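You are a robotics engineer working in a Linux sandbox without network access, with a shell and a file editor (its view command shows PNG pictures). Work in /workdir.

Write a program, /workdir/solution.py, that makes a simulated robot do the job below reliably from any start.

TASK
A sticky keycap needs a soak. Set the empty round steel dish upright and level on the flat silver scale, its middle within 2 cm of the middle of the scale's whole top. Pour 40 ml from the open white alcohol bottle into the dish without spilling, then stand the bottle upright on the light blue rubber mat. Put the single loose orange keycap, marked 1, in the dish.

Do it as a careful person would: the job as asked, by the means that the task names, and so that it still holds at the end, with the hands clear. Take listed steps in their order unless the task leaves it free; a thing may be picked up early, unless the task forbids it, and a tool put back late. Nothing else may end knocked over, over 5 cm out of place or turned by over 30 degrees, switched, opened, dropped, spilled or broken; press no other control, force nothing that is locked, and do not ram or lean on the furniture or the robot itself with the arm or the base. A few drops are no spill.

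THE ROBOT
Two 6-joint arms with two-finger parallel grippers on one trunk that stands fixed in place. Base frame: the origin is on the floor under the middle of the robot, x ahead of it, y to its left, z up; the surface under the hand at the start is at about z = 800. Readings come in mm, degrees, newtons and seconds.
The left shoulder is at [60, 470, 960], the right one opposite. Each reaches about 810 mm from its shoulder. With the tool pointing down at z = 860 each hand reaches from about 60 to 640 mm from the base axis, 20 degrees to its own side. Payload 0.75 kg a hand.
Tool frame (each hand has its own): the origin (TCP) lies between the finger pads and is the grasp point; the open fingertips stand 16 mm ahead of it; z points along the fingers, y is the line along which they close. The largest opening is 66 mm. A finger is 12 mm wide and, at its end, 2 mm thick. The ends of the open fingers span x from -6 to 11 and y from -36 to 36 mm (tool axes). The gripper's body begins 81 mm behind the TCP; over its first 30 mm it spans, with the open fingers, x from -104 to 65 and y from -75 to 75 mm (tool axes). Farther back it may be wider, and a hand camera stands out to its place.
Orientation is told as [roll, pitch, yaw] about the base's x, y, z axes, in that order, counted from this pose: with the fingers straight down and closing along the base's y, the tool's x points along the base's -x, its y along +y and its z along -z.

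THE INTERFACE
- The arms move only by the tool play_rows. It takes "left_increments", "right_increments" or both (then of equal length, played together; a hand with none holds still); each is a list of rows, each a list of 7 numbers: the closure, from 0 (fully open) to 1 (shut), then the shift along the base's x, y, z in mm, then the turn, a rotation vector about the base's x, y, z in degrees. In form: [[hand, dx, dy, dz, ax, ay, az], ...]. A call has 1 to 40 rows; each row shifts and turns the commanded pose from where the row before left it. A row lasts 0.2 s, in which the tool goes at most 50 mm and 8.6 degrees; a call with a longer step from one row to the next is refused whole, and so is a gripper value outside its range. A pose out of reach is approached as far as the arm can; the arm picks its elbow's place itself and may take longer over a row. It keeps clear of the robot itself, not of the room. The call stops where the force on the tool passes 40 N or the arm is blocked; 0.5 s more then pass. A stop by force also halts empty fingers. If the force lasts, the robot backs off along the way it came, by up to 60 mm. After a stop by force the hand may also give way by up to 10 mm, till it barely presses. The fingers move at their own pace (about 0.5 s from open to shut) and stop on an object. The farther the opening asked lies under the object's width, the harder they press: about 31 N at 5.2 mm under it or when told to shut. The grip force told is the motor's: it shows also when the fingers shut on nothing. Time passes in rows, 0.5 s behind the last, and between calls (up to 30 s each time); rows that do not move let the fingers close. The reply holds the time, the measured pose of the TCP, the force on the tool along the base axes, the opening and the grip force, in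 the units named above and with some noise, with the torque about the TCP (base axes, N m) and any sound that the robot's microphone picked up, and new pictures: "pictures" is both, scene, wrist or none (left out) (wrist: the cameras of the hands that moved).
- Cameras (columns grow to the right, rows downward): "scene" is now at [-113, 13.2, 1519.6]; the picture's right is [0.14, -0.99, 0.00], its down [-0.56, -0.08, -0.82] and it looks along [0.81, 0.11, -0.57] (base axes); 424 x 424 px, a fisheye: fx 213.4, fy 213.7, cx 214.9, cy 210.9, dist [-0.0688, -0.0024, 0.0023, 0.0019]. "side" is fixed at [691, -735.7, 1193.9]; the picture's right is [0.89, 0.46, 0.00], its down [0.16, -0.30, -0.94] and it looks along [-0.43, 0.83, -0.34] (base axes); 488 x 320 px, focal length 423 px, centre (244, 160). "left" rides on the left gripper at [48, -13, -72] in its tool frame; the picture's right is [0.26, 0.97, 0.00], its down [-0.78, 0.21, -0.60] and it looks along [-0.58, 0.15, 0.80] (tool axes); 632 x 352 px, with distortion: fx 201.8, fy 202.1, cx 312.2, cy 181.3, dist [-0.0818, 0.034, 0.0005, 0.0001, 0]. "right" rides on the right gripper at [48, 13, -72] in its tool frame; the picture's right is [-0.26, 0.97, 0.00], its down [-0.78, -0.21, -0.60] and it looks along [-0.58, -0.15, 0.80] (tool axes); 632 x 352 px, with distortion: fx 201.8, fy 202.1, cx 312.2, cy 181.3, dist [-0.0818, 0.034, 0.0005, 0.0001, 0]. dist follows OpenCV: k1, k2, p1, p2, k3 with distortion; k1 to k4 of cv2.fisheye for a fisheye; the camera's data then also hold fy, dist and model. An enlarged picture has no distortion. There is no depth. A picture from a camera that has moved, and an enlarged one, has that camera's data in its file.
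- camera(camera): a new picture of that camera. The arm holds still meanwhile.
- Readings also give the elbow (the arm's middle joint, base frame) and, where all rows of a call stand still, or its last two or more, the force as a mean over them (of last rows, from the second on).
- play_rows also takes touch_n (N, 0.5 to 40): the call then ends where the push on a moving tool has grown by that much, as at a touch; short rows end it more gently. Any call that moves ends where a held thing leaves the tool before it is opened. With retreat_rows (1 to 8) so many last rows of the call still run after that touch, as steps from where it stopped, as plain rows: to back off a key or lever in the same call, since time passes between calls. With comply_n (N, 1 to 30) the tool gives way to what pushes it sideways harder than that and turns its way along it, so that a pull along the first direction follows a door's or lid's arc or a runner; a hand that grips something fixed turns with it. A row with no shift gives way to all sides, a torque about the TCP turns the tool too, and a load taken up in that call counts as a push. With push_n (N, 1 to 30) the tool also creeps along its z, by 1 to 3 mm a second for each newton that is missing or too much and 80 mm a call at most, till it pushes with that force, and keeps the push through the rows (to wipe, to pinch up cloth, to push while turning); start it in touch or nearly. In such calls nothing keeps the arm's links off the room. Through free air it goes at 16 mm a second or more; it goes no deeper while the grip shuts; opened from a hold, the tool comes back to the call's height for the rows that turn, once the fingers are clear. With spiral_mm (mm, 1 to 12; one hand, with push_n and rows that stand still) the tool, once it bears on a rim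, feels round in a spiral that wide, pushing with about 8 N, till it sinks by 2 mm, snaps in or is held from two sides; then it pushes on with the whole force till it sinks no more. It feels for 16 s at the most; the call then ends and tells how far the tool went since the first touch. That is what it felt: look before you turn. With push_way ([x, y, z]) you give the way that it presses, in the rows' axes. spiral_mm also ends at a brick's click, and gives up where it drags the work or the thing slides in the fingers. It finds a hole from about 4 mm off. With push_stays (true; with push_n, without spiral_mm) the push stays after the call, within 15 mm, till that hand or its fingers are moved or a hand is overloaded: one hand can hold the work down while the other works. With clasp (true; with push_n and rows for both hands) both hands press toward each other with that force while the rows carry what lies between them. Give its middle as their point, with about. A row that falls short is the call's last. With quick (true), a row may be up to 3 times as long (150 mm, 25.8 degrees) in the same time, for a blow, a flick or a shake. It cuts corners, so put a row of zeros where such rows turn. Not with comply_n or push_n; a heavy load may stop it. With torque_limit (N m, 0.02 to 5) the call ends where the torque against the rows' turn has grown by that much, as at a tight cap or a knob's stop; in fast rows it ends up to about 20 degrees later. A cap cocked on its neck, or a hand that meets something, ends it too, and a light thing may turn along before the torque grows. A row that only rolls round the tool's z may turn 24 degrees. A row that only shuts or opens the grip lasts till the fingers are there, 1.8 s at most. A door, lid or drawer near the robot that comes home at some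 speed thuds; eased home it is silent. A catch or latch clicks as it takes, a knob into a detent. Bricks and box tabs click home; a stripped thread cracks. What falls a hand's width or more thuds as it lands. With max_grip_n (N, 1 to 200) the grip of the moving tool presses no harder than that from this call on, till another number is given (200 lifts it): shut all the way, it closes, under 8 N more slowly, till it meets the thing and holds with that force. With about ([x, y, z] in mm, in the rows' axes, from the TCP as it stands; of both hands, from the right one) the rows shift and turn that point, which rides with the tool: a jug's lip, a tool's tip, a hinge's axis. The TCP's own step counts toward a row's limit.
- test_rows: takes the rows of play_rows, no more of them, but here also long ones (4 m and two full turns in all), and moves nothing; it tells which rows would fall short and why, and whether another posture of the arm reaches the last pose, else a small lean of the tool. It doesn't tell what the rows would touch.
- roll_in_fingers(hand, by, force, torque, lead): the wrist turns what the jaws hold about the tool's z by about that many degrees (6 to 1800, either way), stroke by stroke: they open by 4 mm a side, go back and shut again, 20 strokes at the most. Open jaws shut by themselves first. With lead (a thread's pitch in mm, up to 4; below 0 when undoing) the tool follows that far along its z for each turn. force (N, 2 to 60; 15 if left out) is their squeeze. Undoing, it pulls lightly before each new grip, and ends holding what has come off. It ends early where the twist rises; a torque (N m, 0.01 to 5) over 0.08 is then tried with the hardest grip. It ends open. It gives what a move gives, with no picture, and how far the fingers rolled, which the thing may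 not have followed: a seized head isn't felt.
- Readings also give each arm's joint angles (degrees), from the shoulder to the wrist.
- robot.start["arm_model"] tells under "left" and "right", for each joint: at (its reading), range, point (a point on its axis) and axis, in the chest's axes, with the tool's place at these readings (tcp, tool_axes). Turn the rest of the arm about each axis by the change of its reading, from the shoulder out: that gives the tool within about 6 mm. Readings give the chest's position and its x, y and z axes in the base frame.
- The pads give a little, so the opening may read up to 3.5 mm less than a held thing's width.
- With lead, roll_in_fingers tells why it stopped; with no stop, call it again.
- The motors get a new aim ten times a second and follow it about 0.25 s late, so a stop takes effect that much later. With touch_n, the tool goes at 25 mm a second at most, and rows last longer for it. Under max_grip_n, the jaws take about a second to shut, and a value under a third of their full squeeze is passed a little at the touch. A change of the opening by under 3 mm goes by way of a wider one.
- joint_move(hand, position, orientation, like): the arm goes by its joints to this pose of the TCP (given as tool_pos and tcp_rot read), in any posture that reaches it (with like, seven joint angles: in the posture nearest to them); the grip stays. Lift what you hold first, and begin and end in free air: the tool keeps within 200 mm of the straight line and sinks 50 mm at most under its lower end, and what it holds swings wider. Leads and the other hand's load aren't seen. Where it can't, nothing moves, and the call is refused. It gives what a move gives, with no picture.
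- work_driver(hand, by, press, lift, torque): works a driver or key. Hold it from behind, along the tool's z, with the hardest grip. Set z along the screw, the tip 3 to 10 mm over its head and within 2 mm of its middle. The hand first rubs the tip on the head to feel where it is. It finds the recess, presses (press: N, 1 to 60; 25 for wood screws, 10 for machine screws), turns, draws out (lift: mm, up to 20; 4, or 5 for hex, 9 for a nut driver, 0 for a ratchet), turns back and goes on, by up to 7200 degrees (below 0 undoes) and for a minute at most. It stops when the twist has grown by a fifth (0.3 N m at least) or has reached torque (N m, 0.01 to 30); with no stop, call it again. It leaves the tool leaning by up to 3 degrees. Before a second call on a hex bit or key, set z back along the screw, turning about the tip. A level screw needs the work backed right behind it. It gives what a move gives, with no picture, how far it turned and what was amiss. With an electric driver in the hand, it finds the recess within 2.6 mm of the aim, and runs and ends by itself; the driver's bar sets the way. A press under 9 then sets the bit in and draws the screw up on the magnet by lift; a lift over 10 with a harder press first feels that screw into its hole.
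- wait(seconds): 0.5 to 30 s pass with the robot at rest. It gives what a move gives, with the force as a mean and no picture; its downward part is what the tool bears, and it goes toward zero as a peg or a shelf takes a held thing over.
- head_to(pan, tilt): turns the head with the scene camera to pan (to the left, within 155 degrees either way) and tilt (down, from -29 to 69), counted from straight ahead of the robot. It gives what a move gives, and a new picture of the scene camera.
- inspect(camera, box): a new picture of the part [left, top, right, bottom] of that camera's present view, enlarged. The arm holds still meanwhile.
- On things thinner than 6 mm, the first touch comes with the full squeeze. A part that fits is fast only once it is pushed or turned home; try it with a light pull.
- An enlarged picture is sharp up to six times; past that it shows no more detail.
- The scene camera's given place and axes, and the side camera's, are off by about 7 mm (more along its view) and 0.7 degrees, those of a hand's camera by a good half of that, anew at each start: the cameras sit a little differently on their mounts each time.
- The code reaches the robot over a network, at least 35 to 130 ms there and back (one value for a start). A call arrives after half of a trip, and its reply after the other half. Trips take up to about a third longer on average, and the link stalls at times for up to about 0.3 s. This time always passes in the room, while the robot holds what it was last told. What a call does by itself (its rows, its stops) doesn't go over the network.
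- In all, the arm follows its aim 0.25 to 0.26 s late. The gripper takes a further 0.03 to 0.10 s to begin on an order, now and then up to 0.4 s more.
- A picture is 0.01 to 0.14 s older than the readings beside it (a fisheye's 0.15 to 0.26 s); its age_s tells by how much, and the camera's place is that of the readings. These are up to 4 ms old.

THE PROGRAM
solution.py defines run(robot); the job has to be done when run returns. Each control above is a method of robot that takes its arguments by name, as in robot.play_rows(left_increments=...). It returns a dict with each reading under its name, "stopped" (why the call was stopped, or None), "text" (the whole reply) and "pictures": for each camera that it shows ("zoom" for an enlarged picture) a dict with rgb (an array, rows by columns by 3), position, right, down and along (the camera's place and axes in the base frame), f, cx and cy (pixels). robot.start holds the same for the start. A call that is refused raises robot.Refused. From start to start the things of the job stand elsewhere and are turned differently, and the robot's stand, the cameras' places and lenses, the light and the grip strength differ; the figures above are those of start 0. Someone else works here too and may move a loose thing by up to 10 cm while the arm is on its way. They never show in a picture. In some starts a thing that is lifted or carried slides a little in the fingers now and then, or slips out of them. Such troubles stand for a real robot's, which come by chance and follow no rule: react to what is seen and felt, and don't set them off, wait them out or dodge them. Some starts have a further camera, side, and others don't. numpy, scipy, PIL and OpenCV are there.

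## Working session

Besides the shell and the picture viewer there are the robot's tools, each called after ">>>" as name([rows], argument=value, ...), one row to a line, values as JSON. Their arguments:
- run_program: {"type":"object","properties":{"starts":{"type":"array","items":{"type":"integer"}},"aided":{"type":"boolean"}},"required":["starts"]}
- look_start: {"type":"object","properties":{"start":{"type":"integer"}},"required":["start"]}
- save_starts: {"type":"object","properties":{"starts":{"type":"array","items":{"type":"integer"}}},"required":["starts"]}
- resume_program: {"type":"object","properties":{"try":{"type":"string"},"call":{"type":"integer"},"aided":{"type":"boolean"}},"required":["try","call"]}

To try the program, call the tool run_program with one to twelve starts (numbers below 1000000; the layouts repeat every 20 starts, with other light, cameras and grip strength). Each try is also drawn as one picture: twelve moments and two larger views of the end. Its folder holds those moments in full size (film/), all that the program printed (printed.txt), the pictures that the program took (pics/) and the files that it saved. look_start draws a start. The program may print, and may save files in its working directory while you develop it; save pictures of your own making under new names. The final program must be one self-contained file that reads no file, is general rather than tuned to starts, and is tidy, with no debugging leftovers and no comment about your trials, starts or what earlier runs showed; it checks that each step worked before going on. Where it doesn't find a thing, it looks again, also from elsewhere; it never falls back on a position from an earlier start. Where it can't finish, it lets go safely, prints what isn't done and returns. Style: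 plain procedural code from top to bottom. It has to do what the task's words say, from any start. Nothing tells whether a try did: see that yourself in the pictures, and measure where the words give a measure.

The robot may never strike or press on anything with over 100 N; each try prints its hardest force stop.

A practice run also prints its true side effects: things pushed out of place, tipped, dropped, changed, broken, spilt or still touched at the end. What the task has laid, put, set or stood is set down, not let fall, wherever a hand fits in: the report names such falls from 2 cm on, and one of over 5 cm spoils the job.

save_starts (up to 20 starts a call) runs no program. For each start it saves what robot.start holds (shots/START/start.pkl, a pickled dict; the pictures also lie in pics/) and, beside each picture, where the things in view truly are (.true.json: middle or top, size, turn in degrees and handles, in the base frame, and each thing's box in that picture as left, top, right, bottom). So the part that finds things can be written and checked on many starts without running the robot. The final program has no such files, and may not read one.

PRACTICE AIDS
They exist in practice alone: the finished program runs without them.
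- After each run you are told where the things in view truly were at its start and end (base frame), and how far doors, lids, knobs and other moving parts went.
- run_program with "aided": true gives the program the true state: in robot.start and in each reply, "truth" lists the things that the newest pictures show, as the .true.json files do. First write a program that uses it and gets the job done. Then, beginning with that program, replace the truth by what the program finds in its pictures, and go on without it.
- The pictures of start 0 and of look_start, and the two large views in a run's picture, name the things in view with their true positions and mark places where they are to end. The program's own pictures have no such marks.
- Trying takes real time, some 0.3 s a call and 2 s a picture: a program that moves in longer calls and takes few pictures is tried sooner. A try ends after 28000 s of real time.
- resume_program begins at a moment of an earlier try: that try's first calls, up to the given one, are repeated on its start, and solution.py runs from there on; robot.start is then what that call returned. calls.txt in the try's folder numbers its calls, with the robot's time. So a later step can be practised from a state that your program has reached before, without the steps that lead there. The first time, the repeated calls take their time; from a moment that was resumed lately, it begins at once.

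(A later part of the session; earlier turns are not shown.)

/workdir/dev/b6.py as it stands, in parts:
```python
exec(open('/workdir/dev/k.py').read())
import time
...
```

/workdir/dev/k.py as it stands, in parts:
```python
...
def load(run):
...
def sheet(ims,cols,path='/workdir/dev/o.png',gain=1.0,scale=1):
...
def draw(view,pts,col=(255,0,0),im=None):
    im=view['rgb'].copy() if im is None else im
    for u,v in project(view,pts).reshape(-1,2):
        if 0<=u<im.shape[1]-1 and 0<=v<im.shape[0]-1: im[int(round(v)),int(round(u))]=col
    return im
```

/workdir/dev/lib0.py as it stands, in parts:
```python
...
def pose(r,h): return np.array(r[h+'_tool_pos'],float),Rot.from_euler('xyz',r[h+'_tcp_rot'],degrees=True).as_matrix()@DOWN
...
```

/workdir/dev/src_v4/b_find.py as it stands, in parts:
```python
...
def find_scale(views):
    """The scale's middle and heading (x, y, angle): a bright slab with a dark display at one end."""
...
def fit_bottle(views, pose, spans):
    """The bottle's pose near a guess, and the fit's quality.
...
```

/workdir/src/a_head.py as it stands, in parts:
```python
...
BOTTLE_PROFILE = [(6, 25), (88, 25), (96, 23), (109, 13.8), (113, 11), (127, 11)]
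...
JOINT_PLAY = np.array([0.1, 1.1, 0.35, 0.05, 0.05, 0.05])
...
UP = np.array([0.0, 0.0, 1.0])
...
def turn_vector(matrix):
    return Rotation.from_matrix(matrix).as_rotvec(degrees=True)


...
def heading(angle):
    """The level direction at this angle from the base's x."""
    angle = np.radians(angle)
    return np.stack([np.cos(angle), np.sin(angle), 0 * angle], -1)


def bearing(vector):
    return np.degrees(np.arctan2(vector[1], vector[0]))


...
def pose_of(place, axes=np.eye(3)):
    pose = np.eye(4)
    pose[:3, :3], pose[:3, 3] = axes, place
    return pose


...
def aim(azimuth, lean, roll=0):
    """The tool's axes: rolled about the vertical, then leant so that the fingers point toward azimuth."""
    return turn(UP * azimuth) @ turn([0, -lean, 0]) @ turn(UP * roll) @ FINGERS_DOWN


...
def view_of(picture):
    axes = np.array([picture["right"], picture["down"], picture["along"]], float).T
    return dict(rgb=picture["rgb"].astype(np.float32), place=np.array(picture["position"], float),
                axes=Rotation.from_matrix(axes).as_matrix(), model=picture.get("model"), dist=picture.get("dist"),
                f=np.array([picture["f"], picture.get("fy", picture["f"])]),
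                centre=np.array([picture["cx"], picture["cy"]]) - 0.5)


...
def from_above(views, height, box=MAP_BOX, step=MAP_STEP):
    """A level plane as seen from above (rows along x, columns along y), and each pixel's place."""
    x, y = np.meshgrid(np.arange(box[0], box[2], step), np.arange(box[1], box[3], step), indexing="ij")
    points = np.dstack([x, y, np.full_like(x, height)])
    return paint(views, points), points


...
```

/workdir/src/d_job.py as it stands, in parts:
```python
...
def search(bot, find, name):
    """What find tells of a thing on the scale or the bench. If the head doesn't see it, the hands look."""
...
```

View /workdir/runs/027_start91/film.png

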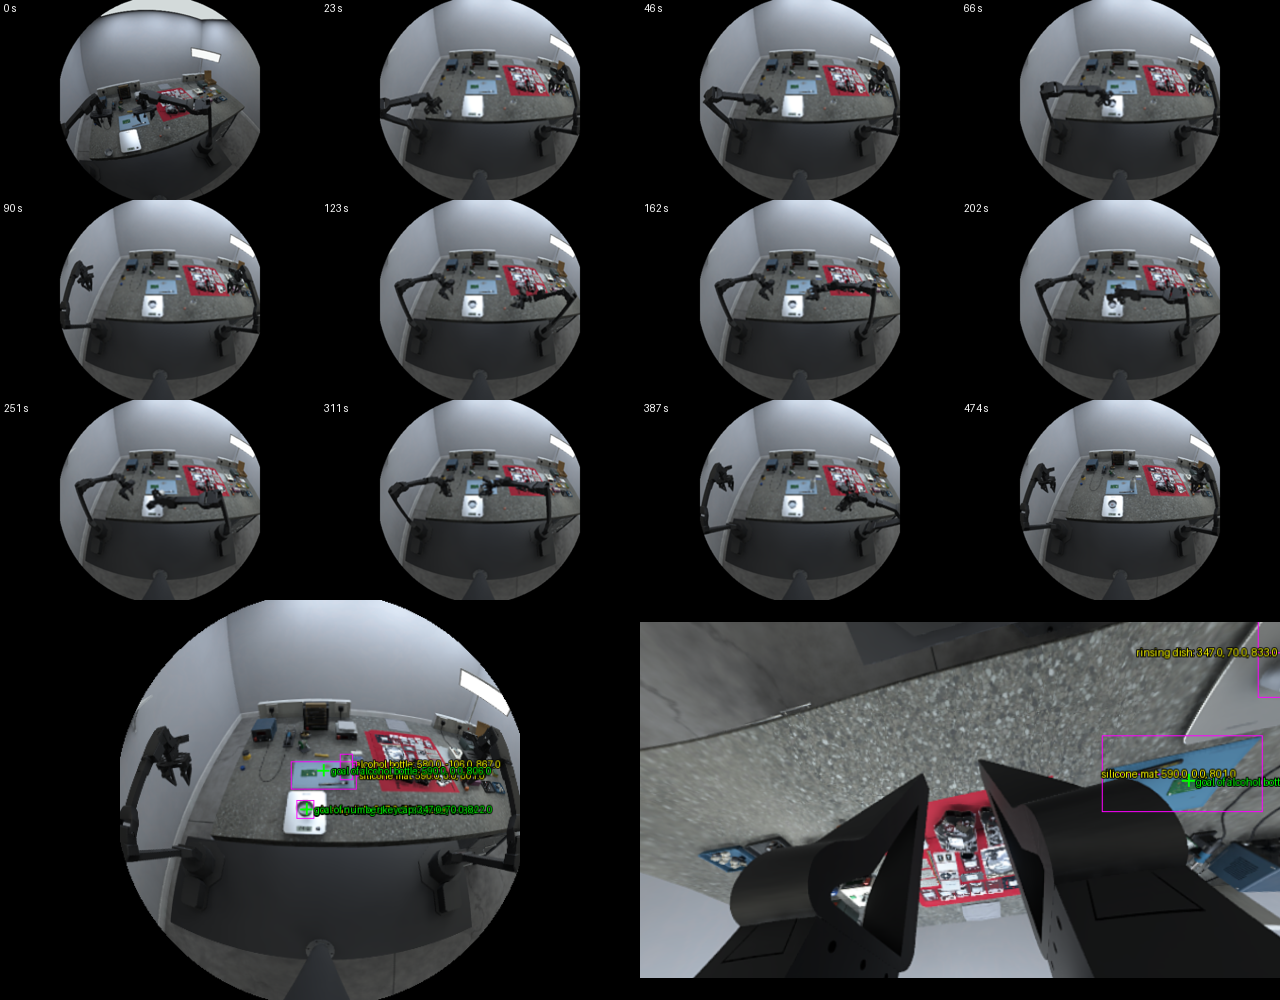

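```bash
cd /workdir && sed -n 126,176p runs/027_start84/log.txt | cut -c1-200; cat > dev/ends.py <<'EOF'
exec(open('/workdir/dev/k.py').read())
import json,os
ims=[]
for d in sorted(glob.glob('/workdir/runs/%s_*'%sys.argv[1]),key=lambda s:int(s.split('start')[-1])):
    F=sorted(glob.glob(d+'/pics/*_zoom.png'),key=lambda s:int(s.split('/')[-1].split('_')[0]))[-11:]
    V=[]
    for f in F:
        j=json.load(open(f.replace('.png','.json'))); j['rgb']=cv2.imread(f)[...,::-1]
        if j['position'][2]>1300 and j['f']<2000: V.append(view_of(j))
    s=find_scale(V)
    rgb,_=from_above(V,818,(s[0]-125,s[1]-235,s[0]+400,s[1]+125),1.2)
    im=np.ascontiguousarray(np.clip(rgb[::-1,::-1]*1.15,0,255).astype(np.uint8))
    cv2.putText(im,d.split('start')[-1],(200,420),0,0.8,(255,255,0),2)
    ims.append(im)
sheet(ims,6)
EOF
python3 dev/ends.py 027
```

```text
take bottle 1 [ 265.2 -216.2  799.5] [ 264.7 -218.2  800. ] 0.85
right t 156.30 rows 7 to [ 265.3 -210.2  860. ] miss [-0.2 -0.5 -1.7 -0.5 -0.3  0.1] F [-9.5 -4.3  5.2] j [  27.    7.  150.  101.   44. -157.] w 65.90 
right t 157.50 rows 2 to [ 265.3 -210.2  860. ] miss [ 0.6  0.1 -1.1 -0.3  0.2 -0.2] F [-4.8 -0.9 -2.4] j [  27.    7.  150.  101.   44. -157.] w 65.90 
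right look [ 3.  -0.  -0.2 -0.  -0.  -0.4] offset [11.4  7.1  8.6] [ 1.1 -3.1  6.5]
take bottle 2 [ 264.7 -218.2  800. ] [ 265.2 -218.2  800.5] 0.82
right t 160.00 rows 2 to [ 265.8 -210.2  860.5] miss [ 1.8  1.2  5.2  0.4 -1.   0.2] F [ 9.   6.3 -8.8] j [  27.    6.  151.  100.   44. -157.] w 65.90 
right t 161.20 rows 2 to [ 265.8 -210.2  860.5] miss [-2.9 -0.9 -5.3 -0.1  0.9 -0.2] F [1.8 2.4 6.8] j [  27.    6.  151.  100.   44. -157.] w 65.90 
right t 162.40 rows 2 to [ 265.8 -210.2  860.5] miss [ 1.4  1.2  4.7  0.6 -0.7  0.3] F [ -2.6  -1.6 -10.7] j [  27.    6.  151.  100.   44. -157.] w 65.90 
right t 163.70 rows 2 to [ 265.8 -210.2  860.5] miss [-0.7 -0.4 -2.9 -0.3  0.7 -0.2] F [2.8 0.3 5.3] j [  27.    6.  151.  100.   44. -157.] w 65.90 
right t 164.90 rows 2 to [ 265.8 -210.2  860.5] miss [-0.8 -0.5  3.9  0.1 -0.7  0.4] F [ 7.6  5.8 -9.8] j [  27.    6.  151.  100.   44. -157.] w 65.90 
right look [-0.1 -0.3  0.2 -0.  -0.   0. ] offset [11.3  6.7  8.8] [ 1.1 -3.   6.5]
take bottle 2 [ 265.2 -218.2  800.5] [ 265.2 -218.2  800. ] 0.77
right t 167.40 rows 2 to [ 265.8 -210.2  860. ] miss [-1.  -1.6 -3.3 -0.4  0.5 -0.2] F [-7.7 -4.9  4.8] j [  27.    7.  151.  101.   44. -157.] w 65.90 
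right t 168.70 rows 2 to [ 265.8 -210.2  860. ] miss [ 1.4  0.9  2.4  0.3 -0.3  0.1] F [-1.9 -0.3 -9.6] j [  27.    7.  151.  101.   44. -157.] w 65.90 
right t 169.90 rows 2 to [ 265.8 -210.2  860. ] miss [ 0.1  0.5  1.5  0.3 -0.3  0.2] F [2.1 1.6 6. ] j [  27.    7.  151.  101.   44. -157.] w 65.90 
right t 171.20 rows 2 to [ 265.8 -210.2  860. ] miss [-1.6 -0.8 -3.7 -0.2  0.6 -0.2] F [ 3.5 -0.4  5.2] j [  27.    7.  151.  101.   44. -157.] w 65.90 
right t 172.40 rows 2 to [ 265.8 -210.2  860. ] miss [ 2.  -0.4  3.   0.  -0.5 -0.1] F [-1.8  0.6 -9.3] j [  27.    7.  151.  101.   44. -157.] w 65.90 
right look [ 0.1  0.1 -0.2 -0.  -0.  -0. ] offset [11.4  6.8  8.6] [ 1.2 -3.   6.5]
take bottle 2 [ 265.2 -218.2  800. ] [ 265.2 -218.7  800. ] 0.76
right t 174.90 rows 2 to [ 265.8 -210.7  860. ] miss [-1.3 -1.2 -3.7 -0.3  0.4 -0.1] F [2.9 1.3 5.8] j [  27.    6.  151.  100.   44. -157.] w 65.90 
right t 176.10 rows 2 to [ 265.8 -210.7  860. ] miss [ 1.2  1.3  4.9  0.2 -0.6  0.2] F [-0.5 -2.  -7. ] j [  27.    6.  151.  100.   44. -157.] w 65.90 
right t 177.30 rows 2 to [ 265.8 -210.7  860. ] miss [-2.  -1.4 -3.6 -0.2  0.8 -0.2] F [-0.2  3.5  5.6] j [  27.    6.  151.  100.   44. -157.] w 65.90 
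right t 178.60 rows 2 to [ 265.8 -210.7  860. ] miss [ 0.4  2.1  5.3  0.3 -0.7  0.2] F [ 0.1 -3.9 -8.5] j [  27.    6.  151.  100.   44. -157.] w 65.90 
right t 180.10 rows 2 to [ 265.8 -210.7  860. ] miss [-1.  -0.9 -4.3 -0.2  0.5 -0.3] F [0.4 2.4 3.7] j [  27.    6.  151.  100.   44. -157.] w 65.90 
right look [ 0.3  0.1  0.3  0.  -0.  -0. ] offset [11.7  6.9  9. ] [ 1.2 -3.   6.5]
take bottle 2 [ 265.2 -218.7  800. ] [ 265.2 -218.2  800.5] 0.83
right t 182.50 rows 2 to [ 265.8 -210.2  860.5] miss [ 2.  -0.1  3.6  0.2 -0.8  0.1] F [ -0.3  -0.6 -10.2] j [  27.    6.  151.  100.   44. -157.] w 65.90 
right t 183.80 rows 2 to [ 265.8 -210.2  860.5] miss [ 0.2  0.  -2.3 -0.   0.5 -0.3] F [ 0.6 -1.5  3.7] j [  27.    6.  151.  100.   44. -157.] w 65.90 
right t 185.00 rows 2 to [ 265.8 -210.2  860.5] miss [-0.1  0.1  3.4  0.2 -0.5  0.1] F [  8.5   2.9 -10.8] j [  27.    6.  151.  100.   44. -157.] w 65.90 
right t 186.20 rows 2 to [ 265.8 -210.2  860.5] miss [-2.3 -0.9 -4.7 -0.3  0.7  0.1] F [-10.5  -2.1   4.5] j [  27.    6.  151.  100.   44. -157.] w 65.90 
right t 187.50 rows 2 to [ 265.8 -210.2  860.5] miss [ 1.6  0.1  4.7  0.2 -0.6 -0.2] F [ -1.8  -1.  -10.9] j [  27.    6.  151.  100.   44. -157.] w 65.90 
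right look [-0.4 -0.3 -0.1  0.   0.1  0.1] offset [11.2  6.6  8.9] [ 1.1 -3.1  6.5]
take bottle 2 [ 265.2 -218.2  800.5] [ 265.2 -218.2  800. ] 0.74
right t 190.00 rows 2 to [ 265.8 -210.2  860. ] miss [ 0.1 -0.  -3.2 -0.2  0.5 -0.3] F [-1.7 -3.4  5.7] j [  27.    7.  151.  101.   44. -157.] w 65.90 
right t 191.20 rows 2 to [ 265.8 -210.2  860. ] miss [ 0.2  1.   4.   0.4 -0.7  0.4] F [ 5.5  3.6 -9.9] j [  27.    7.  151.  101.   44. -157.] w 65.90 
right t 192.50 rows 2 to [ 265.8 -210.2  860. ] miss [-1.3 -1.  -3.8 -0.3  0.7  0.2] F [1.4 1.6 5.5] j [  27.    7.  151.  101.   44. -157.] w 65.90 
right t 193.70 rows 2 to [ 265.8 -210.2  860. ] miss [ 0.6 -0.   2.7  0.3 -0.3 -0.2] F [11.6  2.1 -9.7] j [  27.    7.  151.  101.   44. -157.] w 65.90 
right t 195.00 rows 2 to [ 265.8 -210.2  860. ] miss [-2.4 -1.3 -4.1 -0.5  0.6  0.3] F [-7.7 -4.9  4.4] j [  27.    7.  151.  101.   44. -157.] w 65.90 
right look [ 0.4  0.3  0.1 -0.1 -0.1 -0.1] offset [11.7  7.   8.9] [ 1.2 -3.   6.5]
take bottle 2 [ 265.2 -218.2  800. ] [ 265.2 -218.2  800. ] 0.83
right t 197.50 rows 2 to [ 265.8 -210.2  860. ] miss [ 1.9  0.6  3.7  0.2 -0.9 -0. ] F [ 1.2  2.3 -8.6] j [  27.    7.  151.  101.   44. -157.] w 65.90 
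right t 198.70 rows 2 to [ 265.8 -210.2  860. ] miss [-0.3 -0.4 -2.8 -0.1  0.6 -0.3] F [-3.2 -0.5  5.3] j [  27.    7.  151.  101.   44. -157.] w 65.90 
right t 200.00 rows 2 to [ 265.8 -210.2  860. ] miss [ 1.1  0.5  3.7  0.2 -0.6  0.2] F [ 6.3  2.  -9. ] j [  27.    7.  151.  101.   44. -157.] w 65.90 
right t 201.20 rows 2 to [ 265.8 -210.2  860. ] miss [-3.3 -1.3 -4.2 -0.3  0.8 -0.3] F [ 0.3 -0.1  5.2] j [  27.    7.  151.  101.   44. -157.] w 65.90 
right t 202.50 rows 2 to [ 265.8 -210.2  860. ] miss [ 1.7  1.4  3.6  0.1 -0.7  0.4] F [ -1.5  -1.6 -11.1] j [  27.    7.  151.  101.   44. -157.] w 65.90 
right look [-0.2 -0.1  0.1  0.1  0.   0. ] offset [11.5  6.8  9. ] [ 1.2 -3.1  6.5]
take bottle 2 [ 265.2 -218.2  800. ] [ 265.2 -218.2  800. ] 0.76
right t 204.90 rows 2 to [ 265.8 -210.2  860. ] miss [-2.1 -1.4 -2.1 -0.3  0.4  0. ] F [3.4 1.2 4.9] j [  27.    7.  151.  101.   44. -157.] w 65.90 
right t 206.20 rows 2 to [ 265.8 -210.2  860. ] miss [-0.9  0.4 -0.9 -0.   0.3 -0.1] F [-3.7 -4.9 -4. ] j [  27.    7.  151.  101.   44. -157.] w 65.90 
TROUBLE the hand could not be brought to the bottle
swing lowest 1104.00 room 18.99
```

View /workdir/dev/o.png

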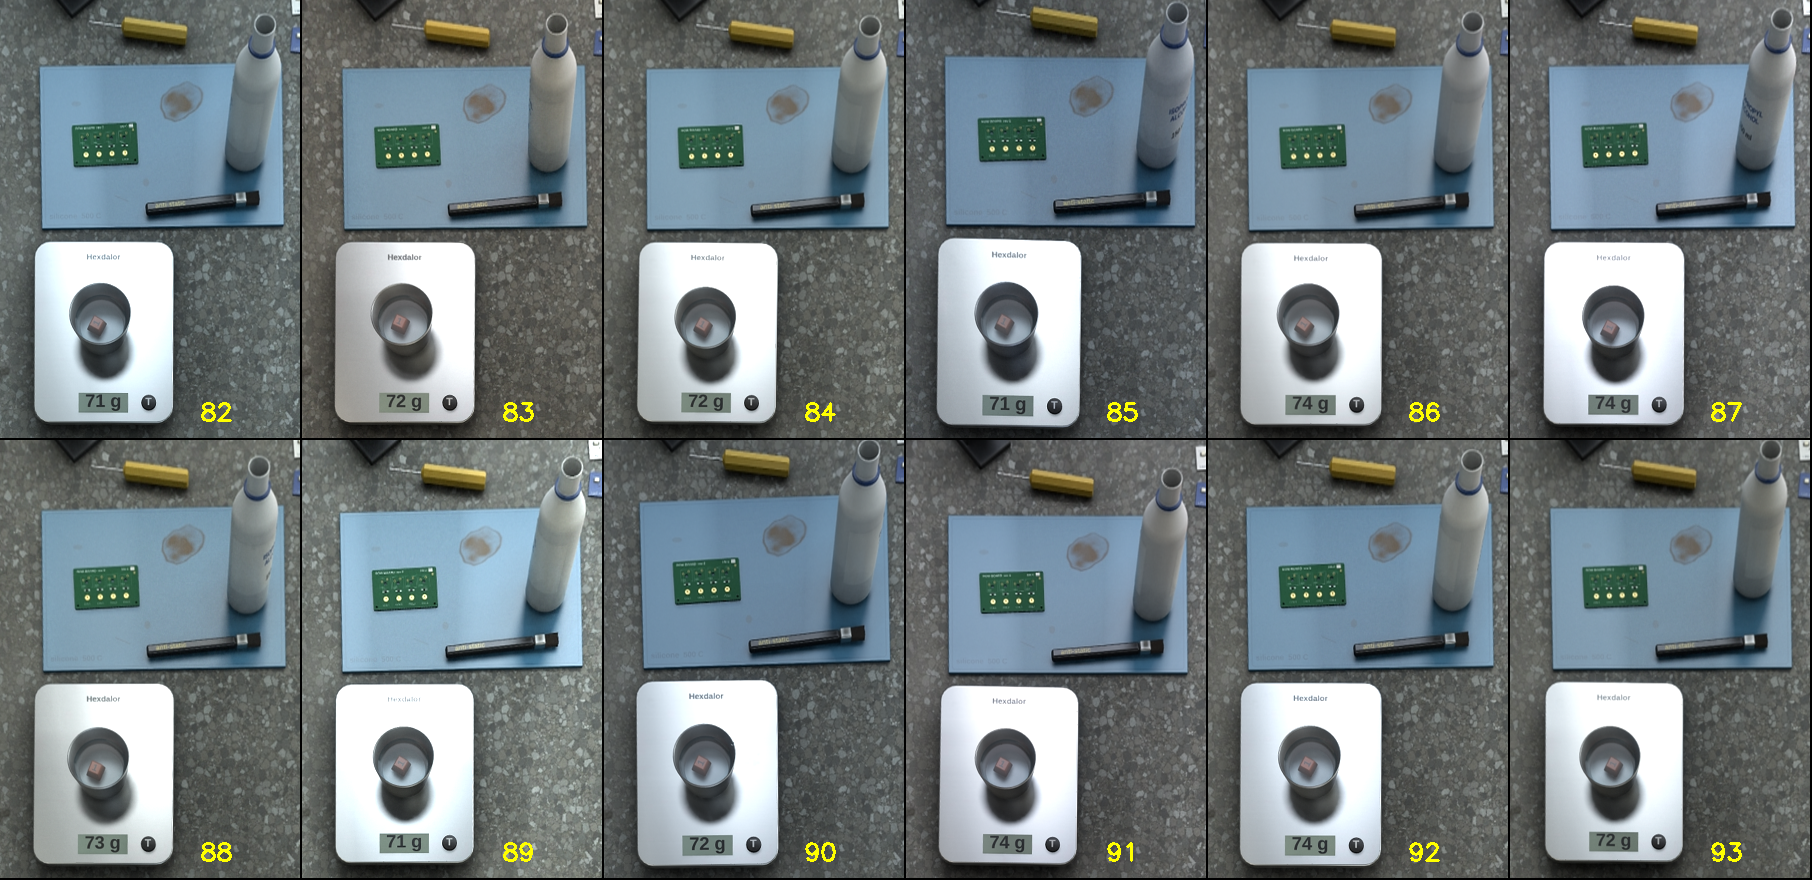

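```bash
cd /workdir && cat > dev/p5.py <<'EOF'
exec(open('/workdir/dev/k.py').read())
allr=[]
for d in sorted(glob.glob('/workdir/runs/%s*'%sys.argv[1])):
    M=[r for r in load(d.split('/')[-1]) if r.tag=='move']
    last={}; rows=[]
    for r in M:
        if r.hand in last:
            ds=r.slack-last[r.hand]
            for j in (1,2):
                if abs(r.want[j]-r.before[j])<1.5 and np.abs(r.want-r.before)[:3].max()<3 and abs(ds[j])>1.8*JOINT_PLAY[j]:
                    over=(r.got[j]-r.want[j])*np.sign(ds[j])
                    moved_=(r.got[j]-r.before[j])*np.sign(ds[j])
                    rows.append((j,r.hand=='left',1-over/abs(ds[j]),r.want[1],r.want[2],moved_,r.width))
        last[r.hand]=r.slack
    rows=np.array(rows); allr.append(rows)
    for j in (1,2):
        a=rows[rows[:,0]==j]
        print(d[-7:],j,end=' ')
        for h in (0,1):
            b=a[a[:,1]==h]
            if len(b): print('LR'[1-h],len(b),np.round(np.percentile(b[:,2],[10,50,90])*100),end=' ')
        print()
a=np.vstack(allr)
for j in (1,2):
    b=a[a[:,0]==j]
    for lo in range(-20,70,12):
        c=b[(b[:,3]>=lo)&(b[:,3]<lo+12)]
        if len(c)>3: print(j,'shoulder',lo,len(c),np.round(np.percentile(c[:,2],[10,50,90])*100))
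EOF
python3 dev/p5.py 027; for d in runs/027*; do python3 - $d <<'EOF'
import sys,re,collections
L=[l for l in open(sys.argv[1]+'/log.txt') if re.match(r'(left|right) t ',l)]
c=collections.Counter(); prev=None;n=0
for l in L:
    t=re.search(r'to (\[.*?\])',l).group(1)
    if t==prev: n+=1
    else:
        if prev: c[n]+=1
        prev,n=t,1
print(sys.argv[1],sorted(c.items()))
EOF
done
```

```text
start82 1 R 5 [ 42. 105. 118.] L 1 [71. 71. 71.] 
start82 2 R 15 [ 34.  60. 124.] L 1 [115. 115. 115.] 
start83 1 R 3 [ 54.  95. 108.] L 5 [60. 74. 90.] 
start83 2 R 15 [ 15.  51. 135.] L 6 [63. 82. 99.] 
start84 1 R 32 [50. 68. 87.] L 2 [85. 87. 89.] 
start84 2 R 27 [ 59.  85. 122.] L 1 [145. 145. 145.] 
start85 1 R 8 [ 45.  76. 112.] L 10 [61. 71. 82.] 
start85 2 R 15 [ 37. 123. 142.] L 8 [ 48.  77. 126.] 
start86 1 R 6 [ 70.  96. 117.] L 1 [93. 93. 93.] 
start86 2 R 9 [ 50. 104. 141.] L 4 [ 87. 112. 119.] 
start87 1 R 13 [ 70.  86. 106.] L 1 [77. 77. 77.] 
start87 2 R 9 [ 76. 102. 134.] L 2 [ 95. 105. 115.] 
start88 1 R 8 [ 73. 114. 141.] L 1 [93. 93. 93.] 
start88 2 R 9 [ 7. 77. 81.] L 2 [109. 116. 124.] 
start89 1 R 17 [63. 73. 88.] L 1 [84. 84. 84.] 
start89 2 R 12 [ 46.  85. 107.] L 1 [100. 100. 100.] 
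start90 1 R 4 [ 52.  99. 120.] L 1 [59. 59. 59.] 
start90 2 R 14 [ 85. 106. 148.] L 1 [80. 80. 80.] 
start91 1 R 4 [ 63. 107. 120.] 
start91 2 R 15 [ 14.  82. 129.] L 1 [151. 151. 151.] 
start92 1 R 4 [ 52.  93. 114.] 
start92 2 R 19 [  6.  88. 153.] L 2 [ 50.  80. 111.] 
start93 1 R 7 [ 57. 109. 123.] L 1 [74. 74. 74.] 
start93 2 R 8 [ 68. 114. 175.] L 2 [ 82.  91. 101.] 
1 shoulder -8 32 [61. 74. 91.]
1 shoulder 4 59 [60. 72. 95.]
1 shoulder 16 5 [ 98. 103. 109.]
1 shoulder 28 19 [107. 115. 126.]
1 shoulder 40 4 [111. 125. 140.]
2 shoulder -8 19 [ 52. 103. 125.]
2 shoulder 4 27 [ 62.  86. 119.]
2 shoulder 16 14 [ 77.  96. 139.]
2 shoulder 28 91 [ 45. 100. 147.]
2 shoulder 40 45 [  6.  76. 133.]
runs/027_start82 [(1, 111), (2, 4), (4, 1)]
runs/027_start83 [(1, 99), (2, 3), (5, 2), (6, 1)]
runs/027_start84 [(1, 126), (2, 3), (5, 4), (12, 1)]
runs/027_start85 [(1, 111), (3, 2), (5, 2)]
runs/027_start86 [(1, 114), (2, 1), (3, 1), (5, 1)]
runs/027_start87 [(1, 111), (2, 3), (3, 1)]
runs/027_start88 [(1, 111), (3, 1)]
runs/027_start89 [(1, 116), (5, 1), (10, 1)]
runs/027_start90 [(1, 110), (2, 2), (3, 1), (4, 1)]
runs/027_start91 [(1, 108), (2, 1)]
runs/027_start92 [(1, 102), (2, 4)]
runs/027_start93 [(1, 103), (2, 1)]
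```

```bash
cd /workdir && cat > dev/p6.py <<'EOF'
exec(open('/workdir/dev/k.py').read())
R=[]
for d in sorted(glob.glob('/workdir/runs/027*')):
    for r in load(d.split('/')[-1]):
        if r.tag=='move': R.append((*r.got[:3],*(r.cmd-r.got)[:3],*(r.slack/JOINT_PLAY)[:3],40<r.width<55,r.hand=='left'))
R=np.array(R); np.save('/workdir/dev/R.npy',R)
for j in (1,2):
  for lo in range(-30,70,10):
    for held in (0,1):
        c=R[(R[:,1]>=lo)&(R[:,1]<lo+10)&(R[:,9]==held)]
        up,dn=c[c[:,6+j]>0.99][:,3+j],c[c[:,6+j]<-0.99][:,3+j]
        if len(up)>3 and len(dn)>3: print(j,lo,held,len(up),len(dn),'mid %.2f play %.2f  sd %.2f %.2f'%((np.median(up)+np.median(dn))/2,(np.median(up)-np.median(dn))/2,up.std(),dn.std()))
EOF
python3 dev/p6.py
```

```text
1 -30 0 29 28 mid -0.13 play 0.82  sd 0.69 0.52
1 -20 0 34 5 mid 0.91 play 0.99  sd 0.43 0.45
1 -10 0 61 14 mid 0.70 play 0.85  sd 0.35 0.45
1 -10 1 6 5 mid 0.54 play 0.90  sd 0.20 0.25
1 0 0 140 42 mid 0.83 play 0.67  sd 0.47 0.63
1 0 1 26 11 mid 0.36 play 0.84  sd 0.23 0.21
1 10 0 189 14 mid 0.06 play 1.05  sd 0.50 0.39
1 10 1 30 4 mid -0.15 play 1.01  sd 0.21 0.08
1 20 0 95 28 mid -0.35 play 1.30  sd 0.27 0.44
1 20 1 56 9 mid -0.63 play 1.10  sd 0.22 0.21
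1 30 1 211 34 mid -0.97 play 1.25  sd 0.35 0.32
1 40 1 110 11 mid -1.20 play 1.36  sd 0.33 0.20
2 -30 0 53 5 mid 0.84 play 0.52  sd 0.63 0.84
2 -20 0 20 23 mid -0.36 play 0.55  sd 0.59 0.41
2 -10 0 25 53 mid -0.52 play 0.42  sd 0.50 0.35
2 0 0 56 124 mid -0.33 play 0.77  sd 0.51 0.61
2 10 0 23 183 mid -0.42 play 0.88  sd 0.78 0.65
2 20 0 40 85 mid -0.62 play 0.48  sd 0.67 0.51
2 20 1 7 58 mid -0.06 play 0.26  sd 0.13 0.23
2 30 0 22 50 mid -0.92 play 0.32  sd 0.47 0.42
2 30 1 77 197 mid 0.12 play 0.42  sd 0.30 0.35
2 40 0 13 10 mid -1.05 play 0.30  sd 0.33 0.39
2 40 1 41 84 mid 0.08 play 0.38  sd 0.40 0.41
2 50 1 5 5 mid -0.07 play 0.51  sd 0.36 0.50
```

```bash
cd /workdir && python3 - <<'EOF'
import re,glob,numpy as np
np.set_printoptions(precision=1,suppress=True,linewidth=200)
for d in sorted(glob.glob('runs/027*')):
    cur=None; out={}
    lost=0;looks=0
    for l in open(d+'/log.txt'):
        m=re.match(r'take (\w+)',l)
        if m: cur=m.group(1)
        if ' look ' in l: looks+=1; lost+='LOST' in l
        if l.startswith('carry'):
            a=re.findall(r'\[(.*?)\]',l); off=np.array(a[1].split(),float)
            out.setdefault(cur,[]).append(off[:3])
    print(d[-2:],'lost',lost,'/',looks,*['%s n%d z %.0f..%.0f xy %.0f'%(k,len(v),np.min(np.array(v)[:,2]),np.max(np.array(v)[:,2]),np.abs(np.array(v)[:,:2]).max()) for k,v in out.items()],sep=' | ')
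EOF
grep -E '^carry|LOST' runs/027_start83/log.txt | tail -22 | cut -c1-110
```

```text
82 | lost | 13 | / | 101 | dish n19 z -3..4 xy 3 | bottle n34 z -4..4 xy 5 | keycap n21 z -6..3 xy 4
83 | lost | 10 | / | 91 | dish n15 z -6..4 xy 3 | bottle n28 z -6..8 xy 5 | keycap n18 z -2..2 xy 2
84 | lost | 12 | / | 114 | dish n21 z -6..3 xy 3 | bottle n35 z -4..8 xy 27 | keycap n18 z -4..2 xy 2
85 | lost | 6 | / | 99 | dish n15 z -3..2 xy 3 | bottle n37 z -6..5 xy 5 | keycap n18 z -4..2 xy 4
86 | lost | 13 | / | 98 | dish n18 z -3..1 xy 3 | bottle n30 z -5..5 xy 5 | keycap n20 z -3..2 xy 1
87 | lost | 9 | / | 101 | dish n16 z -3..4 xy 2 | bottle n36 z -7..7 xy 8 | keycap n21 z -5..3 xy 3
88 | lost | 13 | / | 96 | dish n19 z -4..2 xy 2 | bottle n30 z -8..5 xy 6 | keycap n18 z -2..2 xy 2
89 | lost | 14 | / | 103 | dish n18 z -3..2 xy 2 | bottle n36 z -6..6 xy 7 | keycap n19 z -4..4 xy 3
90 | lost | 9 | / | 98 | dish n20 z -3..3 xy 4 | bottle n31 z -7..7 xy 6 | keycap n20 z -4..2 xy 2
91 | lost | 8 | / | 93 | dish n15 z -4..5 xy 3 | bottle n33 z -4..7 xy 5 | keycap n18 z -3..3 xy 2
92 | lost | 5 | / | 91 | dish n16 z -2..1 xy 4 | bottle n28 z -4..5 xy 4 | keycap n20 z -3..4 xy 2
93 | lost | 16 | / | 88 | dish n16 z -3..2 xy 2 | bottle n25 z -6..3 xy 9 | keycap n20 z -3..2 xy 2
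right look LOST offset [-6.9 10.6 -7.7] [ 1.4  1.9 -6.5]
carry [573.  -43.1 832. ] off [-0.5 -0.1 -0.4  0.1  0.1 -0.1] true None
carry [579.7 -48.2 832. ] off [-0.  -0.8 -1.  -0.5  0.3  0.1] true None
carry [582. -50. 832.] off [-1.4 -0.6 -1.5  0.9  0.3  0.3] true None
carry [ 332.8 -142.9  832. ] off [ 2.1  0.2  1.9  0.1 -0.7 -0. ] true None
carry [ 333.  -140.6  832. ] off [ 0.5 -1.7 -0.7 -0.3  0.3 -0.1] true None
carry [ 333.5 -133.7  832. ] off [-1.7  0.3 -1.5  0.1  0.4  0.2] true None
carry [ 334.5 -122.6  832. ] off [-0.3 -0.1 -0.8  0.1 -0.1  0. ] true None
carry [ 335.7 -107.5  832. ] off [ 0.3  0.3  0.1 -0.1 -0.4 -0.2] true None
carry [337.3 -89.  832. ] off [ 1.1  0.9  0.9  0.1 -0.3 -0.3] true None
carry [339.1 -67.7 832. ] off [-1.2 -1.1 -1.  -0.3  0.1  0.1] true None
carry [341.  -44.4 832. ] off [ 1.1  0.3  0.9  0.3 -0.5 -0.2] true None
carry [343.1 -19.8 832. ] off [-0.5  1.  -0.1  0.3 -0.2  0.1] true None
carry [345.1   5.2 832. ] off [ 0.5 -1.  -1.5 -0.  -0.2 -0.2] true None
carry [347.2  29.7 877. ] off [ 2.2  1.8 -2.1 -0.4 -0.3 -0.6] true None
carry [349.1  53.  877. ] off [ 0.4 -1.8  1.   0.1 -0.  -0.2] true None
carry [350.9  74.3 877. ] off [ 0.9 -1.   0.2 -0.1 -0.1 -0.2] true None
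carry [352.4  92.8 877. ] off [-0.4  1.4 -0.1  0.3 -0.2 -0.2] true None
carry [353.7 107.8 877. ] off [ 1.3  1.1 -1.7 -0.  -0.3 -0.1] true None
carry [354.6 119.  877. ] off [ 0.  -1.2  0.   0.1  0.2 -0.1] true None
carry [355.2 125.8 877. ] off [-0.4  0.5  0.2  0.3 -0.3  0.1] true None
carry [355.4 128.1 877. ] off [ 0.3 -0.2 -0.6 -0.3  0.2 -0.5] true None
```

```bash
cd /workdir && grep -nE '^carry|look|^watch|^spot' runs/027_start84/log.txt | awk -F: '$1>205 && $1<470' | cut -c1-130 | grep -B8 -A8 -E 'off \[ ?-?2[0-9]\.|off \[ *-?[0-9.]+ +-?2[0-9]\.' | head -60
```

```text
240:carry [ 328.5 -122.   832. ] off [-0.1  0.2  0.   0.4  0.1  0.4] true None
242:right look [-0.1 -0.1 -0.4 -0.1  0.1  0.1] offset [10.6  3.4  9.4] [ 0.3 -2.8  6.4]
244:carry [ 342.1 -101.7  832. ] off [-0.4 -0.4 -1.7 -0.   0.3 -0.1] true None
246:right look [-0.4 -0.3 -0.5 -0.1 -0.1  0.1] offset [10.2  3.   8.9] [ 0.2 -2.7  6.3]
248:carry [355.6 -81.4 832. ] off [-0.3 -0.3 -3.2  1.6 -0.1  0.2] true None
250:right look [-0.3 -1.3  0.6 -0.4  0.7  0.6] offset [9.8 1.8 9.5] [-0.7 -2.4  6.6]
252:carry [368.8 -61.7 832. ] off [-0.4 -1.3  3.5 -2.7  0.6  0.8] true None
254:right look [ 2.1  0.1  0.   0.2  0.4 -0.1] offset [11.9  1.8  9.5] [-0.8 -2.5  7. ]
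256:carry [381.2 -43.2 832. ] off [ 1.6 27.1  7.6 13.1  0.5 -0.5] true None
258:right look [-4.6 -1.2 -3.7 -0.8  0.6  0.7] offset [7.3 0.6 5.8] [-1.8 -1.8  6.9]
260:carry [392.3 -26.5 832. ] off [ -2.6 -25.8  -2.9 -14.    0.2   1.4] true None
262:right look LOST offset [7.3 0.6 5.8] [-1.8 -1.8  6.9]
264:carry [402.  -12.1 832.6] off [-0.2 -2.1 -1.8 -0.1  0.2 -0.4] true None
266:right look LOST offset [7.3 0.6 5.8] [-1.8 -1.8  6.9]
268:carry [409.8  -0.4 832.6] off [ 1.2  1.8 -1.   0.8 -0.  -0.2] true None
270:right look LOST offset [7.3 0.6 5.8] [-1.8 -1.8  6.9]
272:carry [415.5   8.2 832.6] off [ 0.3 -0.3 -0.6  0.3  0.  -0. ] true None
274:right look [ 4.3 -2.6  2.1  0.6 -0.1 -1. ] offset [11.6 -2.   7.9] [-0.9 -2.3  7.3]
276:carry [419.1  13.5 832.6] off [ 1.6 -5.8 -3.4  2.3  0.1 -0.7] true None
```

```bash
cd /workdir && sed -n 243,266p runs/027_start84/log.txt | cut -c1-190; python3 - <<'EOF'
exec(open('/workdir/dev/k.py').read())
I=[r for r in load('027_start84') if r.tag=='inhand']
def outline(p):
    h=np.arange(0,128,4.);r=np.interp(h,*np.transpose(BOTTLE_PROFILE))
    pts=[np.c_[0*h,s*r,h] for s in(1,-1)]+[UP*111+12.8*heading(np.arange(0,360,10))]
    return np.vstack(pts)@p[:3,:3].T+p[:3,3]
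ang=[bearing(r.pose[[2,0],2]*[-1,1]) for r in I]
k=int(np.argmax(np.abs(np.diff(ang))))
sheet([draw(r.view,outline(r.pose))[:,100:530] for r in I[k:k+3]],3,gain=1.2)
EOF
```

```text
in hand [16.8 -2.5 66. ] -60.50 0.55 true None shift [ 0.7  0.5 -0.2] False
carry [ 342.1 -101.7  832. ] off [-0.4 -0.4 -1.7 -0.   0.3 -0.1] true None
right t 293.90 rows 3 to [358.2 -64.5 898. ] miss [-0.4 -0.4 -1.2 -0.4 -0.  -0. ] F [-9.  -9.1  2. ] j [  39.   22.  116.   93.   41. -133.] w 44.80 
right look [-0.4 -0.3 -0.5 -0.1 -0.1  0.1] offset [10.2  3.   8.9] [ 0.2 -2.7  6.3]
in hand [18.8 -2.5 67.3] -58.50 0.54 true None shift [ 3.5  0.  -2.1] False
carry [355.6 -81.4 832. ] off [-0.3 -0.3 -3.2  1.6 -0.1  0.2] true None
right t 297.90 rows 4 to [371.2 -42.8 899.3] miss [-1.  -1.4 -1.6  0.2 -0.   0.1] F [ -8.9 -10.6   2.6] j [  41.   24.  109.   86.   39. -125.] w 44.80 
right look [-0.3 -1.3  0.6 -0.4  0.7  0.6] offset [9.8 1.8 9.5] [-0.7 -2.4  6.6]
in hand [14.9 -1.5 63.9] -61.00 0.55 true None shift [-6.5 -1.   3. ] False
carry [368.8 -61.7 832. ] off [-0.4 -1.3  3.5 -2.7  0.6  0.8] true None
right t 301.60 rows 3 to [382.5 -28.3 895.9] miss [-0.3 -0.5  0.4 -0.6  0.1 -0.4] F [-10.1  -9.9   3.6] j [  41.   28.  105.   91.   40. -129.] w 44.80 
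right look [ 2.1  0.1  0.   0.2  0.4 -0.1] offset [11.9  1.8  9.5] [-0.8 -2.5  7. ]
in hand [ 1.1 -1.5 58.3] -47.50 0.55 true None shift [-4.2  0.  -0.5] False
carry [381.2 -43.2 832. ] off [ 1.6 27.1  7.6 13.1  0.5 -0.5] true None
right t 306.10 rows 7 to [393.8 -25.4 890.3] miss [-0.2 -0.6 -1.   0.3  0.1  0.6] F [ -9.8 -11.2   1.3] j [ 43.  28.  97.  60.  36. -99.] w 44.80 
right look [-4.6 -1.2 -3.7 -0.8  0.6  0.7] offset [7.3 0.6 5.8] [-1.8 -1.8  6.9]
in hand [11.1 -0.  61.1] -61.00 0.55 true None shift [-0.1 -1.5  2.5] False
carry [392.3 -26.5 832. ] off [ -2.6 -25.8  -2.9 -14.    0.2   1.4] true None
right t 310.70 rows 7 to [401.7  -1.  893.7] miss [-0.3 -0.2 -1.7 -0.7  0.2 -0.5] F [-11.4  -8.5   2.9] j [  42.   33.   97.   88.   39. -124.] w 44.60 
right look LOST offset [7.3 0.6 5.8] [-1.8 -1.8  6.9]
in hand [13.1 -0.  61.5] -60.50 0.58 true None shift [ 1.6  0.  -1.9] False
carry [402.  -12.1 832.6] off [-0.2 -2.1 -1.8 -0.1  0.2 -0.4] true None
right t 314.40 rows 3 to [409.4  12.8 894.1] miss [ 1.6  1.1 -0.6  0.3 -0.  -0.3] F [-11.6 -11.2   2.7] j [  42.   35.   92.   84.   39. -120.] w 44.60 
right look LOST offset [7.3 0.6 5.8] [-1.8 -1.8  6.9]
```

View /workdir/dev/o.png

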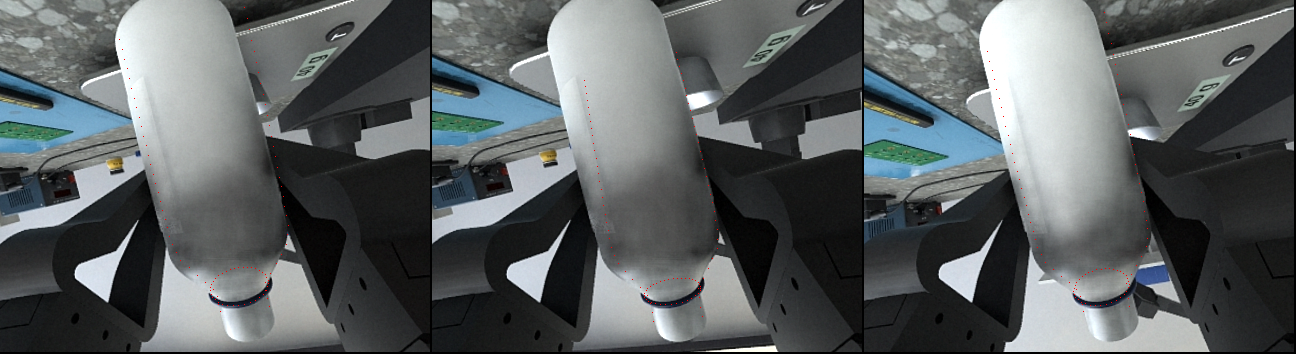

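```bash
cd /workdir && grep -E 'mount' runs/027_start84/log.txt; for d in runs/027*; do echo "$d $(grep 'in hand' $d/log.txt | sed 's/.*\] \(-\?[0-9.]*\) \([0-9.]*\) true.*/\2/' | sort -n | awk '{a[NR]=$1} END{print a[1],a[int(NR/2)],a[NR]}') lean $(grep 'in hand' $d/log.txt | sed 's/in hand \[[^]]*\] \(-\?[0-9.]*\) .*/\1/' | sort -n | awk '{a[NR]=$1} END{print a[1],a[int(NR/2)],a[NR]}')"; done; python3 - <<'EOF'
exec(open('/workdir/dev/k.py').read())
I=[r for r in load('027_start84') if r.tag=='inhand']
nom=np.linalg.inv(pose_of([8,0,60],aim(0,55)))
for n,r in list(enumerate(I))[:24:2]:
    out=[]
    for spans in ([26,3,36,20,0],[8,3,8,6,6]):
        p,q=fit_bottle([r.view],nom,spans)
        out+= [np.linalg.inv(p)[:3,3],turn_vector(nom[:3,:3].T@p[:3,:3])[:2],'%.2f |'%q]
    print(n,np.linalg.inv(r.pose)[:3,3],'%.2f |'%r.quality,*out)
EOF
```

```text
left mount [ 1.6 -1.8 -3.8] 0.74
right mount [ 6.4  0.6 -6. ] 0.78
runs/027_start82 0.58 0.62 0.70 lean -57.50 -57.00 -55.00
runs/027_start83 0.49 0.64 0.80 lean -56.00 -54.50 -50.00
runs/027_start84 0.54 0.61 0.80 lean -61.00 -56.50 -46.50
runs/027_start85 0.59 0.64 0.76 lean -54.50 -53.00 -52.50
runs/027_start86 0.67 0.70 0.80 lean -57.00 -55.00 -53.50
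runs/027_start87 0.61 0.64 0.76 lean -55.00 -54.00 -52.50
runs/027_start88 0.69 0.73 0.80 lean -55.50 -54.50 -53.50
runs/027_start89 0.63 0.71 0.83 lean -58.50 -55.50 -54.00
runs/027_start90 0.64 0.67 0.76 lean -55.50 -55.00 -54.00
runs/027_start91 0.71 0.76 0.85 lean -55.50 -53.50 -52.50
runs/027_start92 0.69 0.74 0.85 lean -55.50 -54.50 -53.50
runs/027_start93 0.71 0.75 0.82 lean -54.50 -53.50 -52.50
0 [ 8.5  1.  61. ] 0.80 | [ 8.5  1.  61. ] [0. 0.] 0.80 | [ 8.5  1.  61. ] [0. 0.] 0.80 |
2 [ 8.7  1.  61.8] 0.77 | [ 8.7  1.  61.8] [ 0.  -1.5] 0.77 | [ 8.7  1.  61.8] [ 0.  -1.5] 0.77 |
4 [ 9.1  0.5 61.3] 0.75 | [ 9.1  0.5 61.3] [ 0. -1.] 0.75 | [ 9.1  0.5 61.3] [ 0. -1.] 0.75 |
6 [17.  -2.  65.8] 0.56 | [17.  -2.  65.8] [0. 5.] 0.56 | [12.8  0.4 64.1] [-3.  -1.5] 0.76 |
8 [16.3 -2.  65. ] 0.55 | [16.5 -2.  65.3] [0. 5.] 0.56 | [12.2  0.5 63.2] [-3. -1.] 0.75 |
10 [16.8 -2.5 66. ] 0.55 | [16.5 -2.5 65.8] [0. 5.] 0.55 | [11.6  0.  62.8] [-3.  -0.5] 0.76 |
12 [14.9 -1.5 63.9] 0.55 | [11.7  0.  61.5] [0. 6.] 0.55 | [12.7  0.1 63.7] [-2.5 -1. ] 0.76 |
14 [11.1 -0.  61.1] 0.55 | [11.3  0.  60.9] [0. 6.] 0.55 | [12.2  0.1 63.7] [-2.5 -1. ] 0.75 |
16 [13.7 -0.5 61.9] 0.57 | [13.8 -0.5 62. ] [0. 5.] 0.57 | [13.3  0.1 63.6] [-2.5 -1.5] 0.75 |
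18 [19.2 -2.5 67.2] 0.56 | [13.3  0.  61.5] [0.  5.5] 0.56 | [12.5  0.1 62.5] [-2.5 -0. ] 0.74 |
20 [13.  -0.  61.5] 0.58 | [13.4  0.  61.9] [0.  4.5] 0.58 | [12.5  0.1 62.5] [-2.5 -0. ] 0.73 |
22 [ 1.1 -1.  58.4] 0.61 | [ 1.4 -1.  58.7] [ 0.  -8.5] 0.61 | [13.8  0.5 64.6] [-2.5 -1.5] 0.79 |
```

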